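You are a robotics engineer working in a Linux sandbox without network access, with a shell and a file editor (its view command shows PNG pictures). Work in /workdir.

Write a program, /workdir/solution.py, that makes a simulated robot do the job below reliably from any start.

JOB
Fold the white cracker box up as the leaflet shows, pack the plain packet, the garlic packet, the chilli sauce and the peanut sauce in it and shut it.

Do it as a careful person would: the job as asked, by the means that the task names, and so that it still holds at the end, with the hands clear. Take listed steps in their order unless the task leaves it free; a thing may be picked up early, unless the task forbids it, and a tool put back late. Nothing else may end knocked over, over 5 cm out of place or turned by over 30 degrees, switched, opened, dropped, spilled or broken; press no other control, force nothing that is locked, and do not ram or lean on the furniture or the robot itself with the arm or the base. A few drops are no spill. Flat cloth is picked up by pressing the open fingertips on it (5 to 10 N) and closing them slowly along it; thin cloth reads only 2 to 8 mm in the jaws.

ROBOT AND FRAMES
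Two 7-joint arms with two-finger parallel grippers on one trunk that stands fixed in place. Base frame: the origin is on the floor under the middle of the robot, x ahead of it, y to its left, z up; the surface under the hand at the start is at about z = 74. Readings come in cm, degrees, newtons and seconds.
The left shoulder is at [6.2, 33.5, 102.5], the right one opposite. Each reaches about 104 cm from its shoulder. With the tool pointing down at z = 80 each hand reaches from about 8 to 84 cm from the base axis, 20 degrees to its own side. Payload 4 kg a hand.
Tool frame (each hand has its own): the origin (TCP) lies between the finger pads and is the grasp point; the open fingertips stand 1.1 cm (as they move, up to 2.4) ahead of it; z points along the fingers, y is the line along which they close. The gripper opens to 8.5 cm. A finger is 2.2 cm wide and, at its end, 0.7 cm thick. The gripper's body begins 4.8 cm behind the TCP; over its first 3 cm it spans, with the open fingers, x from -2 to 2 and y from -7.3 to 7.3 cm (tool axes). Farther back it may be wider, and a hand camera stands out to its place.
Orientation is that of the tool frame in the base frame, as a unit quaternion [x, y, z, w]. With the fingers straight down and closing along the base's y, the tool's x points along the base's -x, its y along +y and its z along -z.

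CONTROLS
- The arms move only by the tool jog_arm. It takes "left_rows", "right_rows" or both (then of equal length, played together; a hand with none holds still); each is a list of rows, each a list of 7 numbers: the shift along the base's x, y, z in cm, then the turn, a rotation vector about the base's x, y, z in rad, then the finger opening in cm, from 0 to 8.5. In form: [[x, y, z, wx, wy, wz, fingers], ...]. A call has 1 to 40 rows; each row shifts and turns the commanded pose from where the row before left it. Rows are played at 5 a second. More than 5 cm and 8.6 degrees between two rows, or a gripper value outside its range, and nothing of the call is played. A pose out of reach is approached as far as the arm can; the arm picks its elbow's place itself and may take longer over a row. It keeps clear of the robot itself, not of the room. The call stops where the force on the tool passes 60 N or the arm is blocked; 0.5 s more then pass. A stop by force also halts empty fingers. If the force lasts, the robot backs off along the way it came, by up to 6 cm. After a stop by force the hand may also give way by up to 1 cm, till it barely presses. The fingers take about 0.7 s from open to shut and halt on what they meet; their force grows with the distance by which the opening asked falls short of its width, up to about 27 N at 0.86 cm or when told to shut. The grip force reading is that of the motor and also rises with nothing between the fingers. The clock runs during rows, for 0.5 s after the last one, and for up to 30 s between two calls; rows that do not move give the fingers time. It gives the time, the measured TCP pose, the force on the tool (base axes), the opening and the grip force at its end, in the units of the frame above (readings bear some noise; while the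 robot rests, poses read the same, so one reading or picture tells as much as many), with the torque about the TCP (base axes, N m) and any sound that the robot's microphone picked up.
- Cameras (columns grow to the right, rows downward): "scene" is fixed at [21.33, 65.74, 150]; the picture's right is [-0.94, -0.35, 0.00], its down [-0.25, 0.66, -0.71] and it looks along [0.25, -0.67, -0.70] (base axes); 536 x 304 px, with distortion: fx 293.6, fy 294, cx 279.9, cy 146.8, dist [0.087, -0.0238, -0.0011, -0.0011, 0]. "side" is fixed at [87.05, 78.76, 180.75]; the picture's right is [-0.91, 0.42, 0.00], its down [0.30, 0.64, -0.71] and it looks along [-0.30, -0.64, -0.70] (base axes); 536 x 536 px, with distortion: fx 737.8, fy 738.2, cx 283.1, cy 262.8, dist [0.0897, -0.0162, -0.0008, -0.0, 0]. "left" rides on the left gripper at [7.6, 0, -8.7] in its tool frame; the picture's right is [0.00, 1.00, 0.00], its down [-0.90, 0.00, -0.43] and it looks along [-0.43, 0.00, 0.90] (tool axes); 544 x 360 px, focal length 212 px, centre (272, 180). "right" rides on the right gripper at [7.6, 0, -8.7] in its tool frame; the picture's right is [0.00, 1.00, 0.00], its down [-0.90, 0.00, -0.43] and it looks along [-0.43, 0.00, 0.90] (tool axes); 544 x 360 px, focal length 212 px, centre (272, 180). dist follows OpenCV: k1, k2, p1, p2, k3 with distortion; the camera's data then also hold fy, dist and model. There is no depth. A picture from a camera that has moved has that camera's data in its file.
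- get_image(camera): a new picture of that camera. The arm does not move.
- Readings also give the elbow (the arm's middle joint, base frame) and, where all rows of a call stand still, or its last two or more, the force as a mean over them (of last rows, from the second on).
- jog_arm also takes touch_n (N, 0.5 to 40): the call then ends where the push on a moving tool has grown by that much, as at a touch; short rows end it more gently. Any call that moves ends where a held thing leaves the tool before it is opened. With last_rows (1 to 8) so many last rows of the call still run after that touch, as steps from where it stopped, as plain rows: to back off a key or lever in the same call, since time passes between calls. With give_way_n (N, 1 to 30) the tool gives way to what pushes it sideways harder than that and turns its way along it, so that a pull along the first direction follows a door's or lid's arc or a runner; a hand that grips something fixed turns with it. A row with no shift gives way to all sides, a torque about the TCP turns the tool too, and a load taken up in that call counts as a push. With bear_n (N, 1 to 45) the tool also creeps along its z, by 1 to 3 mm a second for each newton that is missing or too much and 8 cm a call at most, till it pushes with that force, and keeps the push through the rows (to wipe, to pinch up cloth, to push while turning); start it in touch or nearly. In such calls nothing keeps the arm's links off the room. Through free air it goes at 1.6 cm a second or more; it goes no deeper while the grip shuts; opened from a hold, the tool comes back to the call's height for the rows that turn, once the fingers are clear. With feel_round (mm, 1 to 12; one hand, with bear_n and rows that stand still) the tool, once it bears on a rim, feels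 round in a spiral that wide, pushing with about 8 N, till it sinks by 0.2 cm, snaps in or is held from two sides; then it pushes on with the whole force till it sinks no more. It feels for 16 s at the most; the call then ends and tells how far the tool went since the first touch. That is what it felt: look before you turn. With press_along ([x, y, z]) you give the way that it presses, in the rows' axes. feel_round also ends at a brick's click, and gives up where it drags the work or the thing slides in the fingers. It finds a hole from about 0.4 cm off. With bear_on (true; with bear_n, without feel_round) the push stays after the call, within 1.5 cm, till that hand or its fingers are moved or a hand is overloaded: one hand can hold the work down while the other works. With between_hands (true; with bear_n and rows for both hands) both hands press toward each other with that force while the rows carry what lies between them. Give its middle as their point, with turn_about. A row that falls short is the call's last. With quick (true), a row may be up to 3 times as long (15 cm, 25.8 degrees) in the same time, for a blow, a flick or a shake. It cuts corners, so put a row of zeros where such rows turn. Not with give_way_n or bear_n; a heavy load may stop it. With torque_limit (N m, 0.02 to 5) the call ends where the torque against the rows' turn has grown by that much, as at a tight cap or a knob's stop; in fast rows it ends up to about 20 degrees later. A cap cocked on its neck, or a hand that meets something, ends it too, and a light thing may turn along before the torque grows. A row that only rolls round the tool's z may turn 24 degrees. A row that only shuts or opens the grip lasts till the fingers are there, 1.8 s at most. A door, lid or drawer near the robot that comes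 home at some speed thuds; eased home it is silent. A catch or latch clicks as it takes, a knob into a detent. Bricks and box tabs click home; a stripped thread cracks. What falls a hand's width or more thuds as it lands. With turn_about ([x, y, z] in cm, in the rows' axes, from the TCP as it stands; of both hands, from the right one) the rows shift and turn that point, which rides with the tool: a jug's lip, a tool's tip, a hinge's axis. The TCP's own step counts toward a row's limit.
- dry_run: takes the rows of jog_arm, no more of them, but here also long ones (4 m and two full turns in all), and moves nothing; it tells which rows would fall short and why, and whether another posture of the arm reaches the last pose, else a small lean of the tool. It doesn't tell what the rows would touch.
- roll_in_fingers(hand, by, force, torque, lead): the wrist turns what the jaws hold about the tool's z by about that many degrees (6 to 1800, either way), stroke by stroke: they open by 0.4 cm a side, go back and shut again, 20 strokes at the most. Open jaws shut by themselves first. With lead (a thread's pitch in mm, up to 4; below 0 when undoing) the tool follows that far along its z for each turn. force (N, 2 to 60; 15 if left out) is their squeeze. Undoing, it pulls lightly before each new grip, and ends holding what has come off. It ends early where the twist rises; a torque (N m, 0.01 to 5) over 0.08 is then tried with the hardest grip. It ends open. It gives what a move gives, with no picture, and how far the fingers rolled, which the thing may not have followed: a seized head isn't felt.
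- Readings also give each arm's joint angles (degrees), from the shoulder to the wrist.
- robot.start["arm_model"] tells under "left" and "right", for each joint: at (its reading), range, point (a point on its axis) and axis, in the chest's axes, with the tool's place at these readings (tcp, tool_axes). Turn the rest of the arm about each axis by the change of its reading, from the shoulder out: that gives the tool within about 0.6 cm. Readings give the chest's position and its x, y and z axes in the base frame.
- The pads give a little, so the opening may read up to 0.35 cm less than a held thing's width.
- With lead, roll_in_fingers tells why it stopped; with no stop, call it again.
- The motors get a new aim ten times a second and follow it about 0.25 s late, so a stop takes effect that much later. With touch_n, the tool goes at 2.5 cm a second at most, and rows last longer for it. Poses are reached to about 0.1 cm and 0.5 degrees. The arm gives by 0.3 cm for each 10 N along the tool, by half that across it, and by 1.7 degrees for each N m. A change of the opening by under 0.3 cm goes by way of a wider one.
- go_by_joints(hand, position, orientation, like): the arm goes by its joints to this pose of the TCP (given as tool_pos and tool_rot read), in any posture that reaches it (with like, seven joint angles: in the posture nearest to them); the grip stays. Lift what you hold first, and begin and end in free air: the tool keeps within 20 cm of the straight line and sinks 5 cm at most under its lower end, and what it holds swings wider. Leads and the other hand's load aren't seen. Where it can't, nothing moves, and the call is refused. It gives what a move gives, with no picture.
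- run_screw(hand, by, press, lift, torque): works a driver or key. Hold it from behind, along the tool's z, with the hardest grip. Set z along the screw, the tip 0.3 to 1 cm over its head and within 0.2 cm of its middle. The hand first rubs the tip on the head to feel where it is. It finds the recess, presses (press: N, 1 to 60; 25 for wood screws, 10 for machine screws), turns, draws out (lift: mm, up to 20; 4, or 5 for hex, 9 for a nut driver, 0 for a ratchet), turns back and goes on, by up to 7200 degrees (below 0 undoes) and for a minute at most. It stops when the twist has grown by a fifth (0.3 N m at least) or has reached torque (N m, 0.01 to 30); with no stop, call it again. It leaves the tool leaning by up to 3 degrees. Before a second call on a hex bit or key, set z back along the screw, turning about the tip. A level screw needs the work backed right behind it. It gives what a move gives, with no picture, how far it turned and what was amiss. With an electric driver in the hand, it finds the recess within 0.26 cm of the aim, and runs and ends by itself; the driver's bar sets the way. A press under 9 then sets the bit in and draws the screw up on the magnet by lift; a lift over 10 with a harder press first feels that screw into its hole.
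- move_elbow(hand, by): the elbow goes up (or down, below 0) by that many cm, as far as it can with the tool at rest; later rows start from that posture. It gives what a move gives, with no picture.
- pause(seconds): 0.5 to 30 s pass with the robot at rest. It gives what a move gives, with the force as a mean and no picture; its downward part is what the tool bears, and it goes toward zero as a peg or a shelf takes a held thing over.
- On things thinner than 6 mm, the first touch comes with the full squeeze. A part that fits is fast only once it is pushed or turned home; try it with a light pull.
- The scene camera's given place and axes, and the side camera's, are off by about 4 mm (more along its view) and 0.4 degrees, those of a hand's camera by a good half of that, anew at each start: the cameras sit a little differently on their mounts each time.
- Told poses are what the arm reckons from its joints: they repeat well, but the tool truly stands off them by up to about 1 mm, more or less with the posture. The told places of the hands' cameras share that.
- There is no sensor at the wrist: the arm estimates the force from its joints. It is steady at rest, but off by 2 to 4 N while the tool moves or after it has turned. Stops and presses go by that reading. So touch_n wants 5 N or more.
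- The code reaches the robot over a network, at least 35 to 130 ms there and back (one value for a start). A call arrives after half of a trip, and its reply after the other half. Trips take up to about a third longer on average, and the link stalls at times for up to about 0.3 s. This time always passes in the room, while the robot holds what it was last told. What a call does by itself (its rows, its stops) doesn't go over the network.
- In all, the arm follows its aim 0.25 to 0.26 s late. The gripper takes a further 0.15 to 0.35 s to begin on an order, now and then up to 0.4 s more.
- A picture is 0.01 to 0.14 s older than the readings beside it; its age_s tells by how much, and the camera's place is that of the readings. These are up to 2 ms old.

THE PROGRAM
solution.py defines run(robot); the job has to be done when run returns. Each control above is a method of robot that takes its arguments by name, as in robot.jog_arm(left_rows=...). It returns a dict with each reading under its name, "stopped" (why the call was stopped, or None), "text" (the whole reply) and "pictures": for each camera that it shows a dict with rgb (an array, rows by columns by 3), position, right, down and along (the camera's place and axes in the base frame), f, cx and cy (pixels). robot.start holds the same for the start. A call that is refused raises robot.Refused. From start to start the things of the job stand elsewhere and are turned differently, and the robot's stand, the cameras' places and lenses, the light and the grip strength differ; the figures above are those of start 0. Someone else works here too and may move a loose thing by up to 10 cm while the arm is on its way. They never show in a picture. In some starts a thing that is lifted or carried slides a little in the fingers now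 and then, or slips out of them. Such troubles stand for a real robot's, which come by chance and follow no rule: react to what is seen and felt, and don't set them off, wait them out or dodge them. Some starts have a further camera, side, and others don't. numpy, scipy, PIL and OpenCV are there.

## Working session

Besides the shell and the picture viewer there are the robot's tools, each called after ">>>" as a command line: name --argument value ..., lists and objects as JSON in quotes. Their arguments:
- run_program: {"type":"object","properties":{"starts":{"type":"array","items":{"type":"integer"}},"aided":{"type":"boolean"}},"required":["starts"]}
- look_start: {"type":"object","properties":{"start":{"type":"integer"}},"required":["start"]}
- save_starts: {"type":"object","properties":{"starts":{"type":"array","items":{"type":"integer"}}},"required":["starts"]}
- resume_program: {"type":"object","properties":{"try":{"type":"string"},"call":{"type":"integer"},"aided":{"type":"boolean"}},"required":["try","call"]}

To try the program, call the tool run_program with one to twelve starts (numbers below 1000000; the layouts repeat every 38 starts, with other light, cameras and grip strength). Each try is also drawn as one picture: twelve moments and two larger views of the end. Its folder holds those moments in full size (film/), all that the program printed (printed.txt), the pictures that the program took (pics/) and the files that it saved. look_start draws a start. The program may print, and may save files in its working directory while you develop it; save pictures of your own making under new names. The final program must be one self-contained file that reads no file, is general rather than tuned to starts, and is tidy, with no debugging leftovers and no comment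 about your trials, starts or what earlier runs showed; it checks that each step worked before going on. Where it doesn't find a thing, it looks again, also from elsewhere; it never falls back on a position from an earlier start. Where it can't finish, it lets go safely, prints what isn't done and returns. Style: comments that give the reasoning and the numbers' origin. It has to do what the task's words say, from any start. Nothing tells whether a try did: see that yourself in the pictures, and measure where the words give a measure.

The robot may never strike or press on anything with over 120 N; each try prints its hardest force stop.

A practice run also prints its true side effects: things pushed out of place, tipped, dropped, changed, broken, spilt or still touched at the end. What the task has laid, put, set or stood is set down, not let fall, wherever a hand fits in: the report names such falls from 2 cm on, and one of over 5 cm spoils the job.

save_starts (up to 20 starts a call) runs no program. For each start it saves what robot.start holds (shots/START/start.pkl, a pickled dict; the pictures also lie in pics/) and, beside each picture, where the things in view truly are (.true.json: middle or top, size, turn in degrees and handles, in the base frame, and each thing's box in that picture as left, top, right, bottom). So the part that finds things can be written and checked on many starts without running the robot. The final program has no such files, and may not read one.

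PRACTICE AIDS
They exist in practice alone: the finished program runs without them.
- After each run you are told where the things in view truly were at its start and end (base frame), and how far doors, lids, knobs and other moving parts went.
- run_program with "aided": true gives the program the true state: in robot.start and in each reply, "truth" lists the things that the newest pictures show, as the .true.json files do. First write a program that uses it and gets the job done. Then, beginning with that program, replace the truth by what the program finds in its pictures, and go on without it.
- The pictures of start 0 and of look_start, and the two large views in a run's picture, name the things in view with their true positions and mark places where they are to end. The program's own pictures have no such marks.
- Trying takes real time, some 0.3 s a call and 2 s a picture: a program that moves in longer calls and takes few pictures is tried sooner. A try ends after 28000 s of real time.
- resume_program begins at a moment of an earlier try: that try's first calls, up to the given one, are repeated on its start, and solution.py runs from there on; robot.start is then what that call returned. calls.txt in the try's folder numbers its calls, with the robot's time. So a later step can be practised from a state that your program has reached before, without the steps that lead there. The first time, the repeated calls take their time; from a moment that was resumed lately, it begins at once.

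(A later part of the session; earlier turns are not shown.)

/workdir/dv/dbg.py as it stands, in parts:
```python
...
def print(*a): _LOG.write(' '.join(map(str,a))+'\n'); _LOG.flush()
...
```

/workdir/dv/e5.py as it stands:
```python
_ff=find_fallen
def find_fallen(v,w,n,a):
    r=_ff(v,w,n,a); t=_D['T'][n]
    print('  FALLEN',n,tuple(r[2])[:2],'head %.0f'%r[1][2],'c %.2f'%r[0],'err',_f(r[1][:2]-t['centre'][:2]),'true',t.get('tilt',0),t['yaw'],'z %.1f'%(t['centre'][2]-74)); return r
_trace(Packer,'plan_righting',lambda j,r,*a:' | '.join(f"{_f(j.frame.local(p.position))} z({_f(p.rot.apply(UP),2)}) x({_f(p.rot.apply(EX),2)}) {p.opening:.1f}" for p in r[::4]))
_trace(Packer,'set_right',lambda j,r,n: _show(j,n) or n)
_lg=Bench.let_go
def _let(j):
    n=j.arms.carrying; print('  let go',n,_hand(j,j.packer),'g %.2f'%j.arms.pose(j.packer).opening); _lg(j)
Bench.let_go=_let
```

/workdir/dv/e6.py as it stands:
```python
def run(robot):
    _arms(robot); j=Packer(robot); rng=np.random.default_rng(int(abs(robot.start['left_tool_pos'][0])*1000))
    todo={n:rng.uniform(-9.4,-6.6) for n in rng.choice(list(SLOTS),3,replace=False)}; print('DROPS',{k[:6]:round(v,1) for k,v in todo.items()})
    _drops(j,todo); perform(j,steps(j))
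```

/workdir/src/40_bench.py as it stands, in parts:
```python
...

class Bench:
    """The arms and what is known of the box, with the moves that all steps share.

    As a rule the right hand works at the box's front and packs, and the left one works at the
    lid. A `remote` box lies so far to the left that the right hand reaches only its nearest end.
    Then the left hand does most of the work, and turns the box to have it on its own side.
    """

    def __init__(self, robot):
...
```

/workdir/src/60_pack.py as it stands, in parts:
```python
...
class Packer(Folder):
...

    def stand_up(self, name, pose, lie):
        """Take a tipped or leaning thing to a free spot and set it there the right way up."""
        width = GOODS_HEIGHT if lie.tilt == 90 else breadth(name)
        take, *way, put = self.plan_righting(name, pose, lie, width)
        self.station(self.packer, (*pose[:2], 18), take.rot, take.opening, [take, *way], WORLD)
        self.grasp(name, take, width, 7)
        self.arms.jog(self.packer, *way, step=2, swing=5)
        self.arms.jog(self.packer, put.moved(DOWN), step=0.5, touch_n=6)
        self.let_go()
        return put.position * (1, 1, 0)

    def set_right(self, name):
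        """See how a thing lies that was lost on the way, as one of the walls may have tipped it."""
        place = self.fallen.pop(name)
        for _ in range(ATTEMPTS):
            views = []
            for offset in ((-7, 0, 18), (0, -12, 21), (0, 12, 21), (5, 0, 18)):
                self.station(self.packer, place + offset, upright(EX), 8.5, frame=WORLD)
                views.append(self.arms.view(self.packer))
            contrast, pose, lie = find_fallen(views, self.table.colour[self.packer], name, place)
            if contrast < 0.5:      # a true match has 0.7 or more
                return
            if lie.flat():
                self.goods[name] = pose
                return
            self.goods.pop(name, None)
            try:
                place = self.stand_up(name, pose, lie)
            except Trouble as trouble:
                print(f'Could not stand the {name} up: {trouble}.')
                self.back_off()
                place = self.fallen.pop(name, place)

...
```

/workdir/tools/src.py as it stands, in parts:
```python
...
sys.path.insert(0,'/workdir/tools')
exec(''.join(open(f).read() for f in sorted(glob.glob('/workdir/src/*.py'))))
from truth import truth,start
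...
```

>>> run_program --starts '[2421,2462,2503,2544,2585,2626]' --aided true

```text
start 2421: the program ran to its end; ended at 40 s after 21 calls; force stops 0; side effects: none; picture: runs/101_start2421/film.png
truly, at the start (base frame, cm): white cracker box middle [50.1, -0.7, 74.1], turned 7.0 degrees; plain packet middle [44.4, -38.0, 75.7], turned 167.0 degrees; white cracker box inside top [50.0, -0.6, 74.3], turned 7.0 degrees; garlic packet middle [57.0, -31.8, 75.7], turned -82.0 degrees; chilli sauce middle [45.0, -28.3, 75.7], turned -146.0 degrees; peanut sauce middle [67.0, -33.8, 75.7], turned -116.0 degrees; white cracker box left side middle [38.1, -2.1, 74.1], turned to 0.0 degrees (shut 90.0, open 0.0); white cracker box left front ear middle [39.3, -12.8, 74.1], turned to -0.0 degrees (shut 90.0, open 0.0); white cracker box left back ear middle [36.9, 8.3, 74.1], turned to 0.0 degrees (shut 90.0, open 0.0); white cracker box front wall middle [51.3, -11.2, 74.1], turned to -0.0 degrees (shut 90.0, open 0.0); white cracker box back wall middle [48.8, 9.8, 74.1], turned to -0.0 degrees (shut 90.0, open 0.0); white cracker box wall top middle [51.6, -14.0, 74.1], turned to -0.0 degrees (shut 90.0, open 0.0); white cracker box inner wall middle [51.9, -16.6, 74.1], turned to 0.0 degrees (shut 90.0, open 0.0); white cracker box left lid wing middle [36.6, 18.8, 74.1], turned to 0.0 degrees (shut 90.0, open 0.0); white cracker box right side middle [62.0, 0.7, 74.1], turned to 0.0 degrees (shut 90.0, open 0.0); white cracker box lid middle [47.6, 19.8, 74.1], turned to 0.0 degrees (shut 90.0, open 0.0)
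truly, at the end (base frame, cm): white cracker box middle [50.1, -0.7, 74.1], turned 7.0 degrees; plain packet middle [44.4, -38.0, 75.7], turned 167.0 degrees; white cracker box inside top [50.0, -0.6, 74.3], turned 7.0 degrees; garlic packet middle [57.0, -31.8, 75.7], turned -82.0 degrees; chilli sauce middle [45.0, -28.3, 75.7], turned -146.0 degrees; peanut sauce middle [67.0, -33.8, 75.7], turned -116.0 degrees; slotted post middle [43.5, 39.2, 82.0], turned -90.0 degrees; slotted post middle [43.5, 44.4, 82.0], turned -90.0 degrees; blue pane middle [54.7, 46.5, 81.4], turned -90.0 degrees; clear pane middle [59.3, 46.5, 81.4], turned -90.0 degrees; white cracker box right lid wing middle [58.6, 21.3, 74.1], turned to 0.0 degrees (shut 90.0, open 0.0); white cracker box lid flap middle [46.5, 29.3, 74.1], turned to 0.0 degrees (shut 90.0, open 0.0); white cracker box lid middle [47.6, 19.8, 74.1], turned to 0.0 degrees (shut 90.0, open 0.0); blue pane middle [63.8, 46.5, 81.4], turned -90.0 degrees; white cracker box inner wall middle [51.9, -16.6, 74.1], turned to 0.0 degrees (shut 90.0, open 0.0); slotted post middle [43.5, 49.6, 82.0], turned -90.0 degrees
truly, parts that move: white cracker box left side turns from 90 (shut) to 0 (open) degrees: 0 at the start, 0 to 0 on the way, 0 at the end; white cracker box left front ear turns from 90 (shut) to 0 (open) degrees: -0 at the start, -0 to -0 on the way, -0 at the end; white cracker box left back ear turns from 90 (shut) to 0 (open) degrees: 0 at the start, 0 to 0 on the way, 0 at the end; white cracker box front wall turns from 90 (shut) to 0 (open) degrees: -0 at the start, -0 to -0 on the way, -0 at the end; white cracker box back wall turns from 90 (shut) to 0 (open) degrees: -0 at the start, -0 to -0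 on the way, -0 at the end; white cracker box wall top turns from 90 (shut) to 0 (open) degrees: -0 at the start, -0 to -0 on the way, -0 at the end; white cracker box inner wall turns from 90 (shut) to 0 (open) degrees: 0 at the start, 0 to 0 on the way, 0 at the end; white cracker box left lid wing turns from 90 (shut) to 0 (open) degrees: 0 at the start, 0 to 0 on the way, 0 at the end

start 2462: the program ran to its end; ended at 41 s after 20 calls; force stops 0; side effects: none; picture: runs/101_start2462/film.png
truly, at the start (base frame, cm): white cracker box middle [45.7, -0.4, 74.1], turned 3.0 degrees; plain packet middle [33.5, -27.4, 75.7], turned 96.0 degrees; white cracker box inside top [45.7, -0.2, 74.3], turned 3.0 degrees; garlic packet middle [52.8, -41.5, 75.7], turned -48.0 degrees; chilli sauce middle [62.3, -30.4, 75.7], turned 153.0 degrees; peanut sauce middle [46.5, -30.2, 75.7], turned -31.0 degrees; white cracker box left side middle [33.7, -1.0, 74.1], turned to 0.0 degrees (shut 90.0, open 0.0); white cracker box left back ear middle [33.1, 9.5, 74.1], turned to 0.0 degrees (shut 90.0, open 0.0); white cracker box back wall middle [45.1, 10.2, 74.1], turned to -0.0 degrees (shut 90.0, open 0.0); white cracker box left front ear middle [34.3, -11.8, 74.1], turned to -0.0 degrees (shut 90.0, open 0.0); white cracker box front wall middle [46.3, -10.9, 74.1], turned to -0.0 degrees (shut 90.0, open 0.0); white cracker box left lid wing middle [33.5, 19.9, 74.1], turned to 0.0 degrees (shut 90.0, open 0.0); white cracker box inner wall middle [46.6, -16.4, 74.1], turned to 0.0 degrees (shut 90.0, open 0.0); white cracker box lid middle [44.6, 20.2, 74.1], turned to 0.0 degrees (shut 90.0, open 0.0); white cracker box wall top middle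 [46.5, -13.7, 74.1], turned to -0.0 degrees (shut 90.0, open 0.0); white cracker box right side middle [57.8, 0.3, 74.1], turned to 0.0 degrees (shut 90.0, open 0.0)
truly, at the end (base frame, cm): white cracker box middle [45.7, -0.4, 74.1], turned 3.0 degrees; plain packet middle [33.5, -27.4, 75.7], turned 96.0 degrees; white cracker box inside top [45.7, -0.2, 74.3], turned 3.0 degrees; garlic packet middle [52.8, -41.5, 75.7], turned -48.0 degrees; chilli sauce middle [62.3, -30.4, 75.7], turned 153.0 degrees; peanut sauce middle [46.5, -30.2, 75.7], turned -31.0 degrees; slotted post middle [28.5, 39.2, 82.0], turned -90.0 degrees; slotted post middle [28.5, 44.4, 82.0], turned -90.0 degrees; blue pane middle [39.7, 46.5, 81.4], turned -90.0 degrees; clear pane middle [44.3, 46.5, 81.4], turned -90.0 degrees; white cracker box lid flap middle [44.1, 29.8, 74.1], turned to 0.0 degrees (shut 90.0, open 0.0); white cracker box lid middle [44.6, 20.2, 74.1], turned to 0.0 degrees (shut 90.0, open 0.0); blue pane middle [48.8, 46.5, 81.4], turned -90.0 degrees; white cracker box left lid wing middle [33.5, 19.9, 74.1], turned to 0.0 degrees (shut 90.0, open 0.0); white cracker box inner wall middle [46.6, -16.4, 74.1], turned to 0.0 degrees (shut 90.0, open 0.0); blue pane middle [53.3, 46.5, 81.4], turned -90.0 degrees
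truly, parts that move: white cracker box left side turns from 90 (shut) to 0 (open) degrees: 0 at the start, 0 to 0 on the way, 0 at the end; white cracker box left back ear turns from 90 (shut) to 0 (open) degrees: 0 at the start, 0 to 0 on the way, 0 at the end; white cracker box back wall turns from 90 (shut) to 0 (open) degrees: -0 at the start, -0 to -0 on the way, -0 at the end; white cracker box left front ear turns from 90 (shut) to 0 (open) degrees: -0 at the start, -0 to -0 on the way, -0 at the end; white cracker box front wall turns from 90 (shut) to 0 (open) degrees: -0 at the start, -0 to -0 on the way, -0 at the end; white cracker box left lid wing turns from 90 (shut) to 0 (open) degrees: 0 at the start, 0 to 0 on the way, 0 at the end; white cracker box inner wall turns from 90 (shut) to 0 (open) degrees: 0 at the start, 0 to 0 on the way, 0 at the end; white cracker box lid turns from 90 (shut) to 0 (open) degrees: 0 at the start, 0 to 0 on the way, 0 at the end

start 2503: the program ran to its end; ended at 36 s after 20 calls; force stops 0; side effects: none; picture: runs/101_start2503/film.png
truly, at the start (base frame, cm): white cracker box middle [63.6, -1.2, 74.1], turned -4.0 degrees; plain packet middle [58.3, -31.2, 75.7], turned 25.0 degrees; white cracker box inside top [63.6, -1.0, 74.3], turned -4.0 degrees; garlic packet middle [70.8, -42.7, 75.7], turned 38.0 degrees; chilli sauce middle [73.8, -32.2, 75.7], turned -125.0 degrees; peanut sauce middle [76.2, -22.9, 75.7], turned 109.0 degrees; white cracker box left back ear middle [52.3, 10.1, 74.1], turned to 0.0 degrees (shut 90.0, open 0.0); white cracker box left side middle [51.6, -0.4, 74.1], turned to 0.0 degrees (shut 90.0, open 0.0); white cracker box back wall middle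 [64.3, 9.3, 74.1], turned to -0.0 degrees (shut 90.0, open 0.0); white cracker box left lid wing middle [54.0, 20.4, 74.1], turned to 0.0 degrees (shut 90.0, open 0.0); white cracker box lid middle [65.0, 19.4, 74.1], turned to 0.0 degrees (shut 90.0, open 0.0); white cracker box left front ear middle [50.8, -11.1, 74.1], turned to -0.0 degrees (shut 90.0, open 0.0); white cracker box front wall middle [62.9, -11.8, 74.1], turned to -0.0 degrees (shut 90.0, open 0.0); white cracker box right back ear middle [76.4, 8.4, 74.1], turned to 0.0 degrees (shut 90.0, open 0.0); white cracker box lid flap middle [65.7, 28.9, 74.1], turned to 0.0 degrees (shut 90.0, open 0.0); white cracker box right side middle [75.7, -2.0, 74.1], turned to 0.0 degrees (shut 90.0, open 0.0)
truly, at the end (base frame, cm): white cracker box middle [63.6, -1.2, 74.1], turned -4.0 degrees; plain packet middle [58.3, -31.2, 75.7], turned 25.0 degrees; white cracker box inside top [63.6, -1.0, 74.3], turned -4.0 degrees; garlic packet middle [70.8, -42.7, 75.7], turned 38.0 degrees; chilli sauce middle [73.8, -32.2, 75.7], turned -125.0 degrees; peanut sauce middle [76.2, -22.9, 75.7], turned 109.0 degrees; slotted post middle [48.5, 39.2, 82.0], turned -90.0 degrees; slotted post middle [48.5, 44.4, 82.0], turned -90.0 degrees; blue pane middle [59.7, 46.5, 81.4], turned -90.0 degrees; white cracker box left lid wing middle [54.0, 20.4, 74.1], turned to 0.0 degrees (shut 90.0, open 0.0); white cracker box lid flap middle [65.7, 28.9, 74.1], turned to 0.0 degrees (shut 90.0, open 0.0); clear pane middle [64.3, 46.5, 81.4], turned -90.0 degrees; white cracker box lid middle [65.0, 19.4, 74.1], turned to 0.0 degrees (shut 90.0, open 0.0); white cracker box inner wall middle [62.5, -17.2, 74.1], turned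 to 0.0 degrees (shut 90.0, open 0.0); blue pane middle [68.8, 46.5, 81.4], turned -90.0 degrees; white cracker box wall top middle [62.7, -14.5, 74.1], turned to -0.0 degrees (shut 90.0, open 0.0)
truly, parts that move: white cracker box left back ear turns from 90 (shut) to 0 (open) degrees: 0 at the start, 0 to 0 on the way, 0 at the end; white cracker box left side turns from 90 (shut) to 0 (open) degrees: 0 at the start, 0 to 0 on the way, 0 at the end; white cracker box back wall turns from 90 (shut) to 0 (open) degrees: -0 at the start, -0 to -0 on the way, -0 at the end; white cracker box left lid wing turns from 90 (shut) to 0 (open) degrees: 0 at the start, 0 to 0 on the way, 0 at the end; white cracker box lid turns from 90 (shut) to 0 (open) degrees: 0 at the start, 0 to 0 on the way, 0 at the end; white cracker box left front ear turns from 90 (shut) to 0 (open) degrees: -0 at the start, -0 to -0 on the way, -0 at the end; white cracker box front wall turns from 90 (shut) to 0 (open) degrees: -0 at the start, -0 to -0 on the way, -0 at the end; white cracker box right back ear turns from 90 (shut) to 0 (open) degrees: 0 at the start, 0 to 0 on the way, 0 at the end

start 2544: the program ran to its end; ended at 38 s after 21 calls; force stops 0; side effects: none; picture: runs/101_start2544/film.png
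truly, at the start (base frame, cm): white cracker box middle [57.2, -1.6, 74.1], turned -16.0 degrees; plain packet middle [53.0, -47.1, 75.7], turned 46.0 degrees; white cracker box inside top [57.3, -1.5, 74.3], turned -16.0 degrees; garlic packet middle [53.7, -33.3, 75.7], turned 75.0 degrees; chilli sauce middle [44.8, -25.3, 75.7], turned -165.0 degrees; peanut sauce middle [62.5, -31.6, 75.7], turned -6.0 degrees; white cracker box left side middle [45.6, 1.7, 74.1], turned to 0.0 degrees (shut 90.0, open 0.0); white cracker box left front ear middle [42.7, -8.7, 74.1], turned to -0.0 degrees (shut 90.0, open 0.0); white cracker box left back ear middle [48.5, 11.8, 74.1], turned to 0.0 degrees (shut 90.0, open 0.0); white cracker box front wall middle [54.3, -11.8, 74.1], turned to -0.0 degrees (shut 90.0, open 0.0); white cracker box wall top middle [53.6, -14.4, 74.1], turned to -0.0 degrees (shut 90.0, open 0.0); white cracker box back wall middle [60.1, 8.6, 74.1], turned to -0.0 degrees (shut 90.0, open 0.0); white cracker box inner wall middle [52.9, -17.0, 74.1], turned to 0.0 degrees (shut 90.0, open 0.0); white cracker box left lid wing middle [52.3, 21.5, 74.1], turned to 0.0 degrees (shut 90.0, open 0.0); slotted post middle [43.5, 34.2, 82.0], turned -90.0 degrees; white cracker box lid middle [62.8, 18.2, 74.1], turned to 0.0 degrees (shut 90.0, open 0.0)
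truly, at the end (base frame, cm): white cracker box middle [57.2, -1.6, 74.1], turned -16.0 degrees; plain packet middle [53.0, -47.1, 75.7], turned 46.0 degrees; white cracker box inside top [57.3, -1.5, 74.3], turned -16.0 degrees; garlic packet middle [53.7, -33.3, 75.7], turned 75.0 degrees; chilli sauce middle [44.8, -25.3, 75.7], turned -165.0 degrees; peanut sauce middle [62.5, -31.6, 75.7], turned -6.0 degrees; slotted post middle [43.5, 34.2, 82.0], turned -90.0 degrees; blue pane middle [54.7, 41.5, 81.4], turned -90.0 degrees; slotted post middle [43.5, 39.4, 82.0], turned -90.0 degrees; clear pane middle [59.2, 41.5, 81.4], turned -90.0 degrees; blue pane middle [63.7, 41.5, 81.4], turned -90.0 degrees; white cracker box left lid wing middle [52.3, 21.5, 74.1], turned to 0.0 degrees (shut 90.0, open 0.0); slotted post middle [43.5, 44.6, 82.0], turned -90.0 degrees; blue pane middle [68.2, 41.5, 81.4], turned -90.0 degrees; white cracker box lid middle [62.8, 18.2, 74.1], turned to 0.0 degrees (shut 90.0, open 0.0); white cracker box lid flap middle [65.5, 27.5, 74.1], turned to 0.0 degrees (shut 90.0, open 0.0)
truly, parts that move: white cracker box left side turns from 90 (shut) to 0 (open) degrees: 0 at the start, 0 to 0 on the way, 0 at the end; white cracker box left front ear turns from 90 (shut) to 0 (open) degrees: -0 at the start, -0 to -0 on the way, -0 at the end; white cracker box left back ear turns from 90 (shut) to 0 (open) degrees: 0 at the start, 0 to 0 on the way, 0 at the end; white cracker box front wall turns from 90 (shut) to 0 (open) degrees: -0 at the start, -0 to -0 on the way, -0 at the end; white cracker box wall top turns from 90 (shut) to 0 (open) degrees: -0 at the start, -0 to -0 on the way, -0 at the end; white cracker box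 back wall turns from 90 (shut) to 0 (open) degrees: -0 at the start, -0 to -0 on the way, -0 at the end; white cracker box inner wall turns from 90 (shut) to 0 (open) degrees: 0 at the start, 0 to 0 on the way, 0 at the end; white cracker box left lid wing turns from 90 (shut) to 0 (open) degrees: 0 at the start, 0 to 0 on the way, 0 at the end

start 2585: the program ran to its end; ended at 63 s after 17 calls; force stops 0; side effects: none; picture: runs/101_start2585/film.png
truly, at the start (base frame, cm): white cracker box middle [53.1, 47.2, 74.1], turned 47.0 degrees; plain packet middle [59.7, 15.2, 75.7], turned 112.0 degrees; white cracker box inside top [53.0, 47.3, 74.3], turned 47.0 degrees; garlic packet middle [66.6, 23.0, 75.7], turned 159.0 degrees; chilli sauce middle [75.0, 29.6, 75.7], turned 59.0 degrees; peanut sauce middle [86.5, 25.0, 75.7], turned 102.0 degrees; white cracker box left back ear middle [37.2, 45.7, 74.1], turned to 0.0 degrees (shut 90.0, open 0.0); white cracker box back wall middle [45.4, 54.5, 74.1], turned to -0.0 degrees (shut 90.0, open 0.0); white cracker box left side middle [44.8, 38.4, 74.1], turned to 0.0 degrees (shut 90.0, open 0.0); white cracker box left lid wing middle [30.3, 53.6, 74.1], turned to 0.0 degrees (shut 90.0, open 0.0); white cracker box lid middle [38.1, 61.4, 74.1], turned to 0.0 degrees (shut 90.0, open 0.0); white cracker box left front ear middle [52.6, 31.1, 74.1], turned to -0.0 degrees (shut 90.0, open 0.0); white cracker box right back ear middle [53.7, 63.2, 74.1], turned to 0.0 degrees (shut 90.0, open 0.0); white cracker box lid flap middle [31.1, 68.0, 74.1], turned to 0.0 degrees (shut 90.0, open 0.0); white cracker box front wall middle [60.8, 39.9, 74.1], turned to -0.0 degrees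 (shut 90.0, open 0.0); white cracker box right lid wing middle [45.5, 69.6, 74.1], turned to 0.0 degrees (shut 90.0, open 0.0)
truly, at the end (base frame, cm): white cracker box middle [53.1, 47.2, 74.1], turned 47.0 degrees; plain packet middle [59.7, 15.2, 75.7], turned 112.0 degrees; white cracker box inside top [53.0, 47.3, 74.3], turned 47.0 degrees; garlic packet middle [66.6, 23.0, 75.7], turned 159.0 degrees; chilli sauce middle [75.0, 29.6, 75.7], turned 59.0 degrees; peanut sauce middle [86.5, 25.0, 75.7], turned 102.0 degrees; white cracker box inner wall middle [64.7, 36.2, 74.1], turned to 0.0 degrees (shut 90.0, open 0.0); white cracker box wall top middle [62.8, 38.0, 74.1], turned to -0.0 degrees (shut 90.0, open 0.0); white cracker box front wall middle [60.8, 39.9, 74.1], turned to -0.0 degrees (shut 90.0, open 0.0); white cracker box left front ear middle [52.6, 31.1, 74.1], turned to -0.0 degrees (shut 90.0, open 0.0); white cracker box right front ear middle [69.2, 48.6, 74.1], turned to -0.0 degrees (shut 90.0, open 0.0); white cracker box left side middle [44.8, 38.4, 74.1], turned to 0.0 degrees (shut 90.0, open 0.0); white cracker box right side middle [61.4, 56.0, 74.1], turned to 0.0 degrees (shut 90.0, open 0.0); leaflet middle [80.9, 62.9, 87.3], turned -45.0 degrees; white cracker box left back ear middle [37.2, 45.7, 74.1], turned to 0.0 degrees (shut 90.0, open 0.0)
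truly, parts that move: white cracker box left back ear turns from 90 (shut) to 0 (open) degrees: 0 at the start, 0 to 0 on the way, 0 at the end; white cracker box back wall turns from 90 (shut) to 0 (open) degrees: -0 at the start, -0 to -0 on the way, -0 at the end; white cracker box left side turns from 90 (shut) to 0 (open) degrees: 0 at the start, 0 to 0 on the way, 0 at the end; white cracker box left lid wing turns from 90 (shut) to 0 (open) degrees: 0 at the start, 0 to 0 on the way, 0 at the end; white cracker box lid turns from 90 (shut) to 0 (open) degrees: 0 at the start, 0 to 0 on the way, 0 at the end; white cracker box left front ear turns from 90 (shut) to 0 (open) degrees: -0 at the start, -0 to -0 on the way, -0 at the end; white cracker box right back ear turns from 90 (shut) to 0 (open) degrees: 0 at the start, 0 to 0 on the way, 0 at the end; white cracker box lid flap turns from 90 (shut) to 0 (open) degrees: 0 at the start, 0 to 0 on the way, 0 at the end

start 2626: the program ran to its end; ended at 44 s after 24 calls; force stops 0; side effects: none; picture: runs/101_start2626/film.png
truly, at the start (base frame, cm): white cracker box middle [49.1, -3.8, 74.1], turned 10.0 degrees; plain packet middle [36.9, -46.8, 75.7], turned -80.0 degrees; white cracker box inside top [49.1, -3.7, 74.3], turned 10.0 degrees; garlic packet middle [40.2, -33.3, 75.7], turned 155.0 degrees; chilli sauce middle [48.5, -43.6, 75.7], turned 94.0 degrees; peanut sauce middle [63.6, -44.4, 75.7], turned -20.0 degrees; white cracker box right side middle [61.0, -1.8, 74.1], turned to 0.0 degrees (shut 90.0, open 0.0); white cracker box front wall middle [50.9, -14.3, 74.1], turned to -0.0 degrees (shut 90.0, open 0.0); white cracker box right front ear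 middle [62.8, -12.4, 74.1], turned to -0.0 degrees (shut 90.0, open 0.0); white cracker box back wall middle [47.3, 6.6, 74.1], turned to -0.0 degrees (shut 90.0, open 0.0); white cracker box wall top middle [51.4, -17.0, 74.1], turned to -0.0 degrees (shut 90.0, open 0.0); white cracker box right back ear middle [59.2, 8.6, 74.1], turned to 0.0 degrees (shut 90.0, open 0.0); leaflet middle [77.5, -16.5, 87.3], turned -93.0 degrees; white cracker box inner wall middle [51.9, -19.6, 74.1], turned to 0.0 degrees (shut 90.0, open 0.0); white cracker box left side middle [37.2, -5.9, 74.1], turned to 0.0 degrees (shut 90.0, open 0.0); white cracker box left front ear middle [39.1, -16.5, 74.1], turned to -0.0 degrees (shut 90.0, open 0.0)
truly, at the end (base frame, cm): white cracker box middle [49.1, -3.8, 74.1], turned 10.0 degrees; plain packet middle [36.9, -46.8, 75.7], turned -80.0 degrees; white cracker box inside top [49.1, -3.7, 74.3], turned 10.0 degrees; garlic packet middle [40.2, -33.3, 75.7], turned 155.0 degrees; chilli sauce middle [48.5, -43.6, 75.7], turned 94.0 degrees; peanut sauce middle [63.6, -44.4, 75.7], turned -20.0 degrees; slotted post middle [33.5, 34.2, 82.0], turned -90.0 degrees; slotted post middle [33.5, 39.4, 82.0], turned -90.0 degrees; blue pane middle [44.7, 41.5, 81.4], turned -90.0 degrees; clear pane middle [49.2, 41.5, 81.4], turned -90.0 degrees; white cracker box lid flap middle [44.0, 26.0, 74.1], turned to 0.0 degrees (shut 90.0, open 0.0); white cracker box lid middle [45.6, 16.5, 74.1], turned to 0.0 degrees (shut 90.0, open 0.0); blue pane middle [53.7, 41.5, 81.4], turned -90.0 degrees; white cracker box left lid wing middle [34.7, 14.9, 74.1], turned to 0.0 degrees (shut 90.0, open 0.0); slotted post middle [33.5, 44.6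, 82.0], turned -90.0 degrees; white cracker box right lid wing middle [56.4, 18.7, 74.1], turned to 0.0 degrees (shut 90.0, open 0.0)
truly, parts that move: white cracker box right side turns from 90 (shut) to 0 (open) degrees: 0 at the start, 0 to 0 on the way, 0 at the end; white cracker box front wall turns from 90 (shut) to 0 (open) degrees: -0 at the start, -0 to -0 on the way, -0 at the end; white cracker box right front ear turns from 90 (shut) to 0 (open) degrees: -0 at the start, -0 to -0 on the way, -0 at the end; white cracker box back wall turns from 90 (shut) to 0 (open) degrees: -0 at the start, -0 to -0 on the way, -0 at the end; white cracker box wall top turns from 90 (shut) to 0 (open) degrees: -0 at the start, -0 to -0 on the way, -0 at the end; white cracker box right back ear turns from 90 (shut) to 0 (open) degrees: 0 at the start, 0 to 0 on the way, 0 at the end; white cracker box inner wall turns from 90 (shut) to 0 (open) degrees: 0 at the start, 0 to 0 on the way, 0 at the end; white cracker box left side turns from 90 (shut) to 0 (open) degrees: 0 at the start, 0 to 0 on the way, 0 at the end
```

```bash
cd /workdir; for d in runs/101_*; do echo "#### $d"; grep  "DROPS\|STATE\|FALLEN\|^Could\|Not done\|CRASH\|Error\|arm \|is folded" $d/log.txt | grep -v "for practice" | cut -c1-110 | sed 's/ packet\| sauce//'; done
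```

```text
#### runs/101_start2421
DROPS {'peanut': -7.1, 'plain ': -6.9, 'garlic': -9.2}
CRASH Traceback (most recent call last):
TypeError: Packer.stand_up() got an unexpected keyword argument 'lift_y'
#### runs/101_start2462
DROPS {'peanut': -8.3, 'plain ': -6.6, 'chilli': -6.7}
CRASH Traceback (most recent call last):
TypeError: Packer.stand_up() got an unexpected keyword argument 'lift_y'
#### runs/101_start2503
DROPS {'plain ': -8.3, 'peanut': -9.0, 'chilli': -7.2}
CRASH Traceback (most recent call last):
TypeError: Packer.stand_up() got an unexpected keyword argument 'lift_y'
#### runs/101_start2544
DROPS {'garlic': -7.2, 'chilli': -7.5, 'plain ': -8.7}
CRASH Traceback (most recent call last):
TypeError: Packer.stand_up() got an unexpected keyword argument 'lift_y'
#### runs/101_start2585
DROPS {'garlic': -8.4, 'peanut': -8.2, 'chilli': -8.3}
CRASH Traceback (most recent call last):
TypeError: Packer.stand_up() got an unexpected keyword argument 'lift_y'
#### runs/101_start2626
DROPS {'peanut': -9.3, 'chilli': -7.2, 'garlic': -8.9}
CRASH Traceback (most recent call last):
TypeError: Packer.stand_up() got an unexpected keyword argument 'lift_y'
```

```bash
cd /workdir; sed -i 's/def stand_up(self, name, pose, lie)/def turn_upright(self, name, pose, lie)/; s/self.stand_up(name, pose, lie)/self.turn_upright(name, pose, lie)/' src/60_pack.py
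cat > tools/lint.py <<'EOF'
import ast,sys,glob,collections,re
src=''.join(open(f).read() for f in sorted(glob.glob('/workdir/src/*.py'))); t=ast.parse(src)
top=[n.name for n in t.body if isinstance(n,(ast.FunctionDef,ast.ClassDef))]
meth=[m.name for n in t.body if isinstance(n,ast.ClassDef) and n.name in('Bench','Folder','Packer') for m in n.body if isinstance(m,ast.FunctionDef)]
attrs=set(re.findall(r'self\.(\w+)(?:, self\.\w+)* = ',src[src.index('class Bench'):]))
print('dups',[k for k,v in (collections.Counter(top)+collections.Counter('m.'+m for m in meth)).items() if v>1],'attr/method',attrs&set(meth))
words=collections.Counter(re.findall(r'\w+',src)); consts=[x.id for n in t.body if isinstance(n,ast.Assign) for x in ast.walk(n) if isinstance(x,ast.Name) and isinstance(x.ctx,ast.Store)]
print('unused',[n for n in top+meth+consts if words[n]<2 and n!='run'],'long',[i+1 for i,l in enumerate(src.split('\n')) if len(l)>100],'dbg','_dbg' in src)
EOF
python3 tools/lint.py; ./build e3.py e5.py e6.py; python3 tools/kmock.py 2 2>&1 | tail -4 | cut -c1-200
```

```text
dups [] attr/method set()
unused [] long [] dbg False
2 t452 c218 apart2.1@50 wall7.7@137 lim13@12r[78,32,92,97,-32,85,-162] miss0@261 end-49.5@0 | 59,6,-6 -> 51,3,0 ; 51,3,0 -> 51,-4,0 ['Could not roll the front wall over and lock it: the fingers missed
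```

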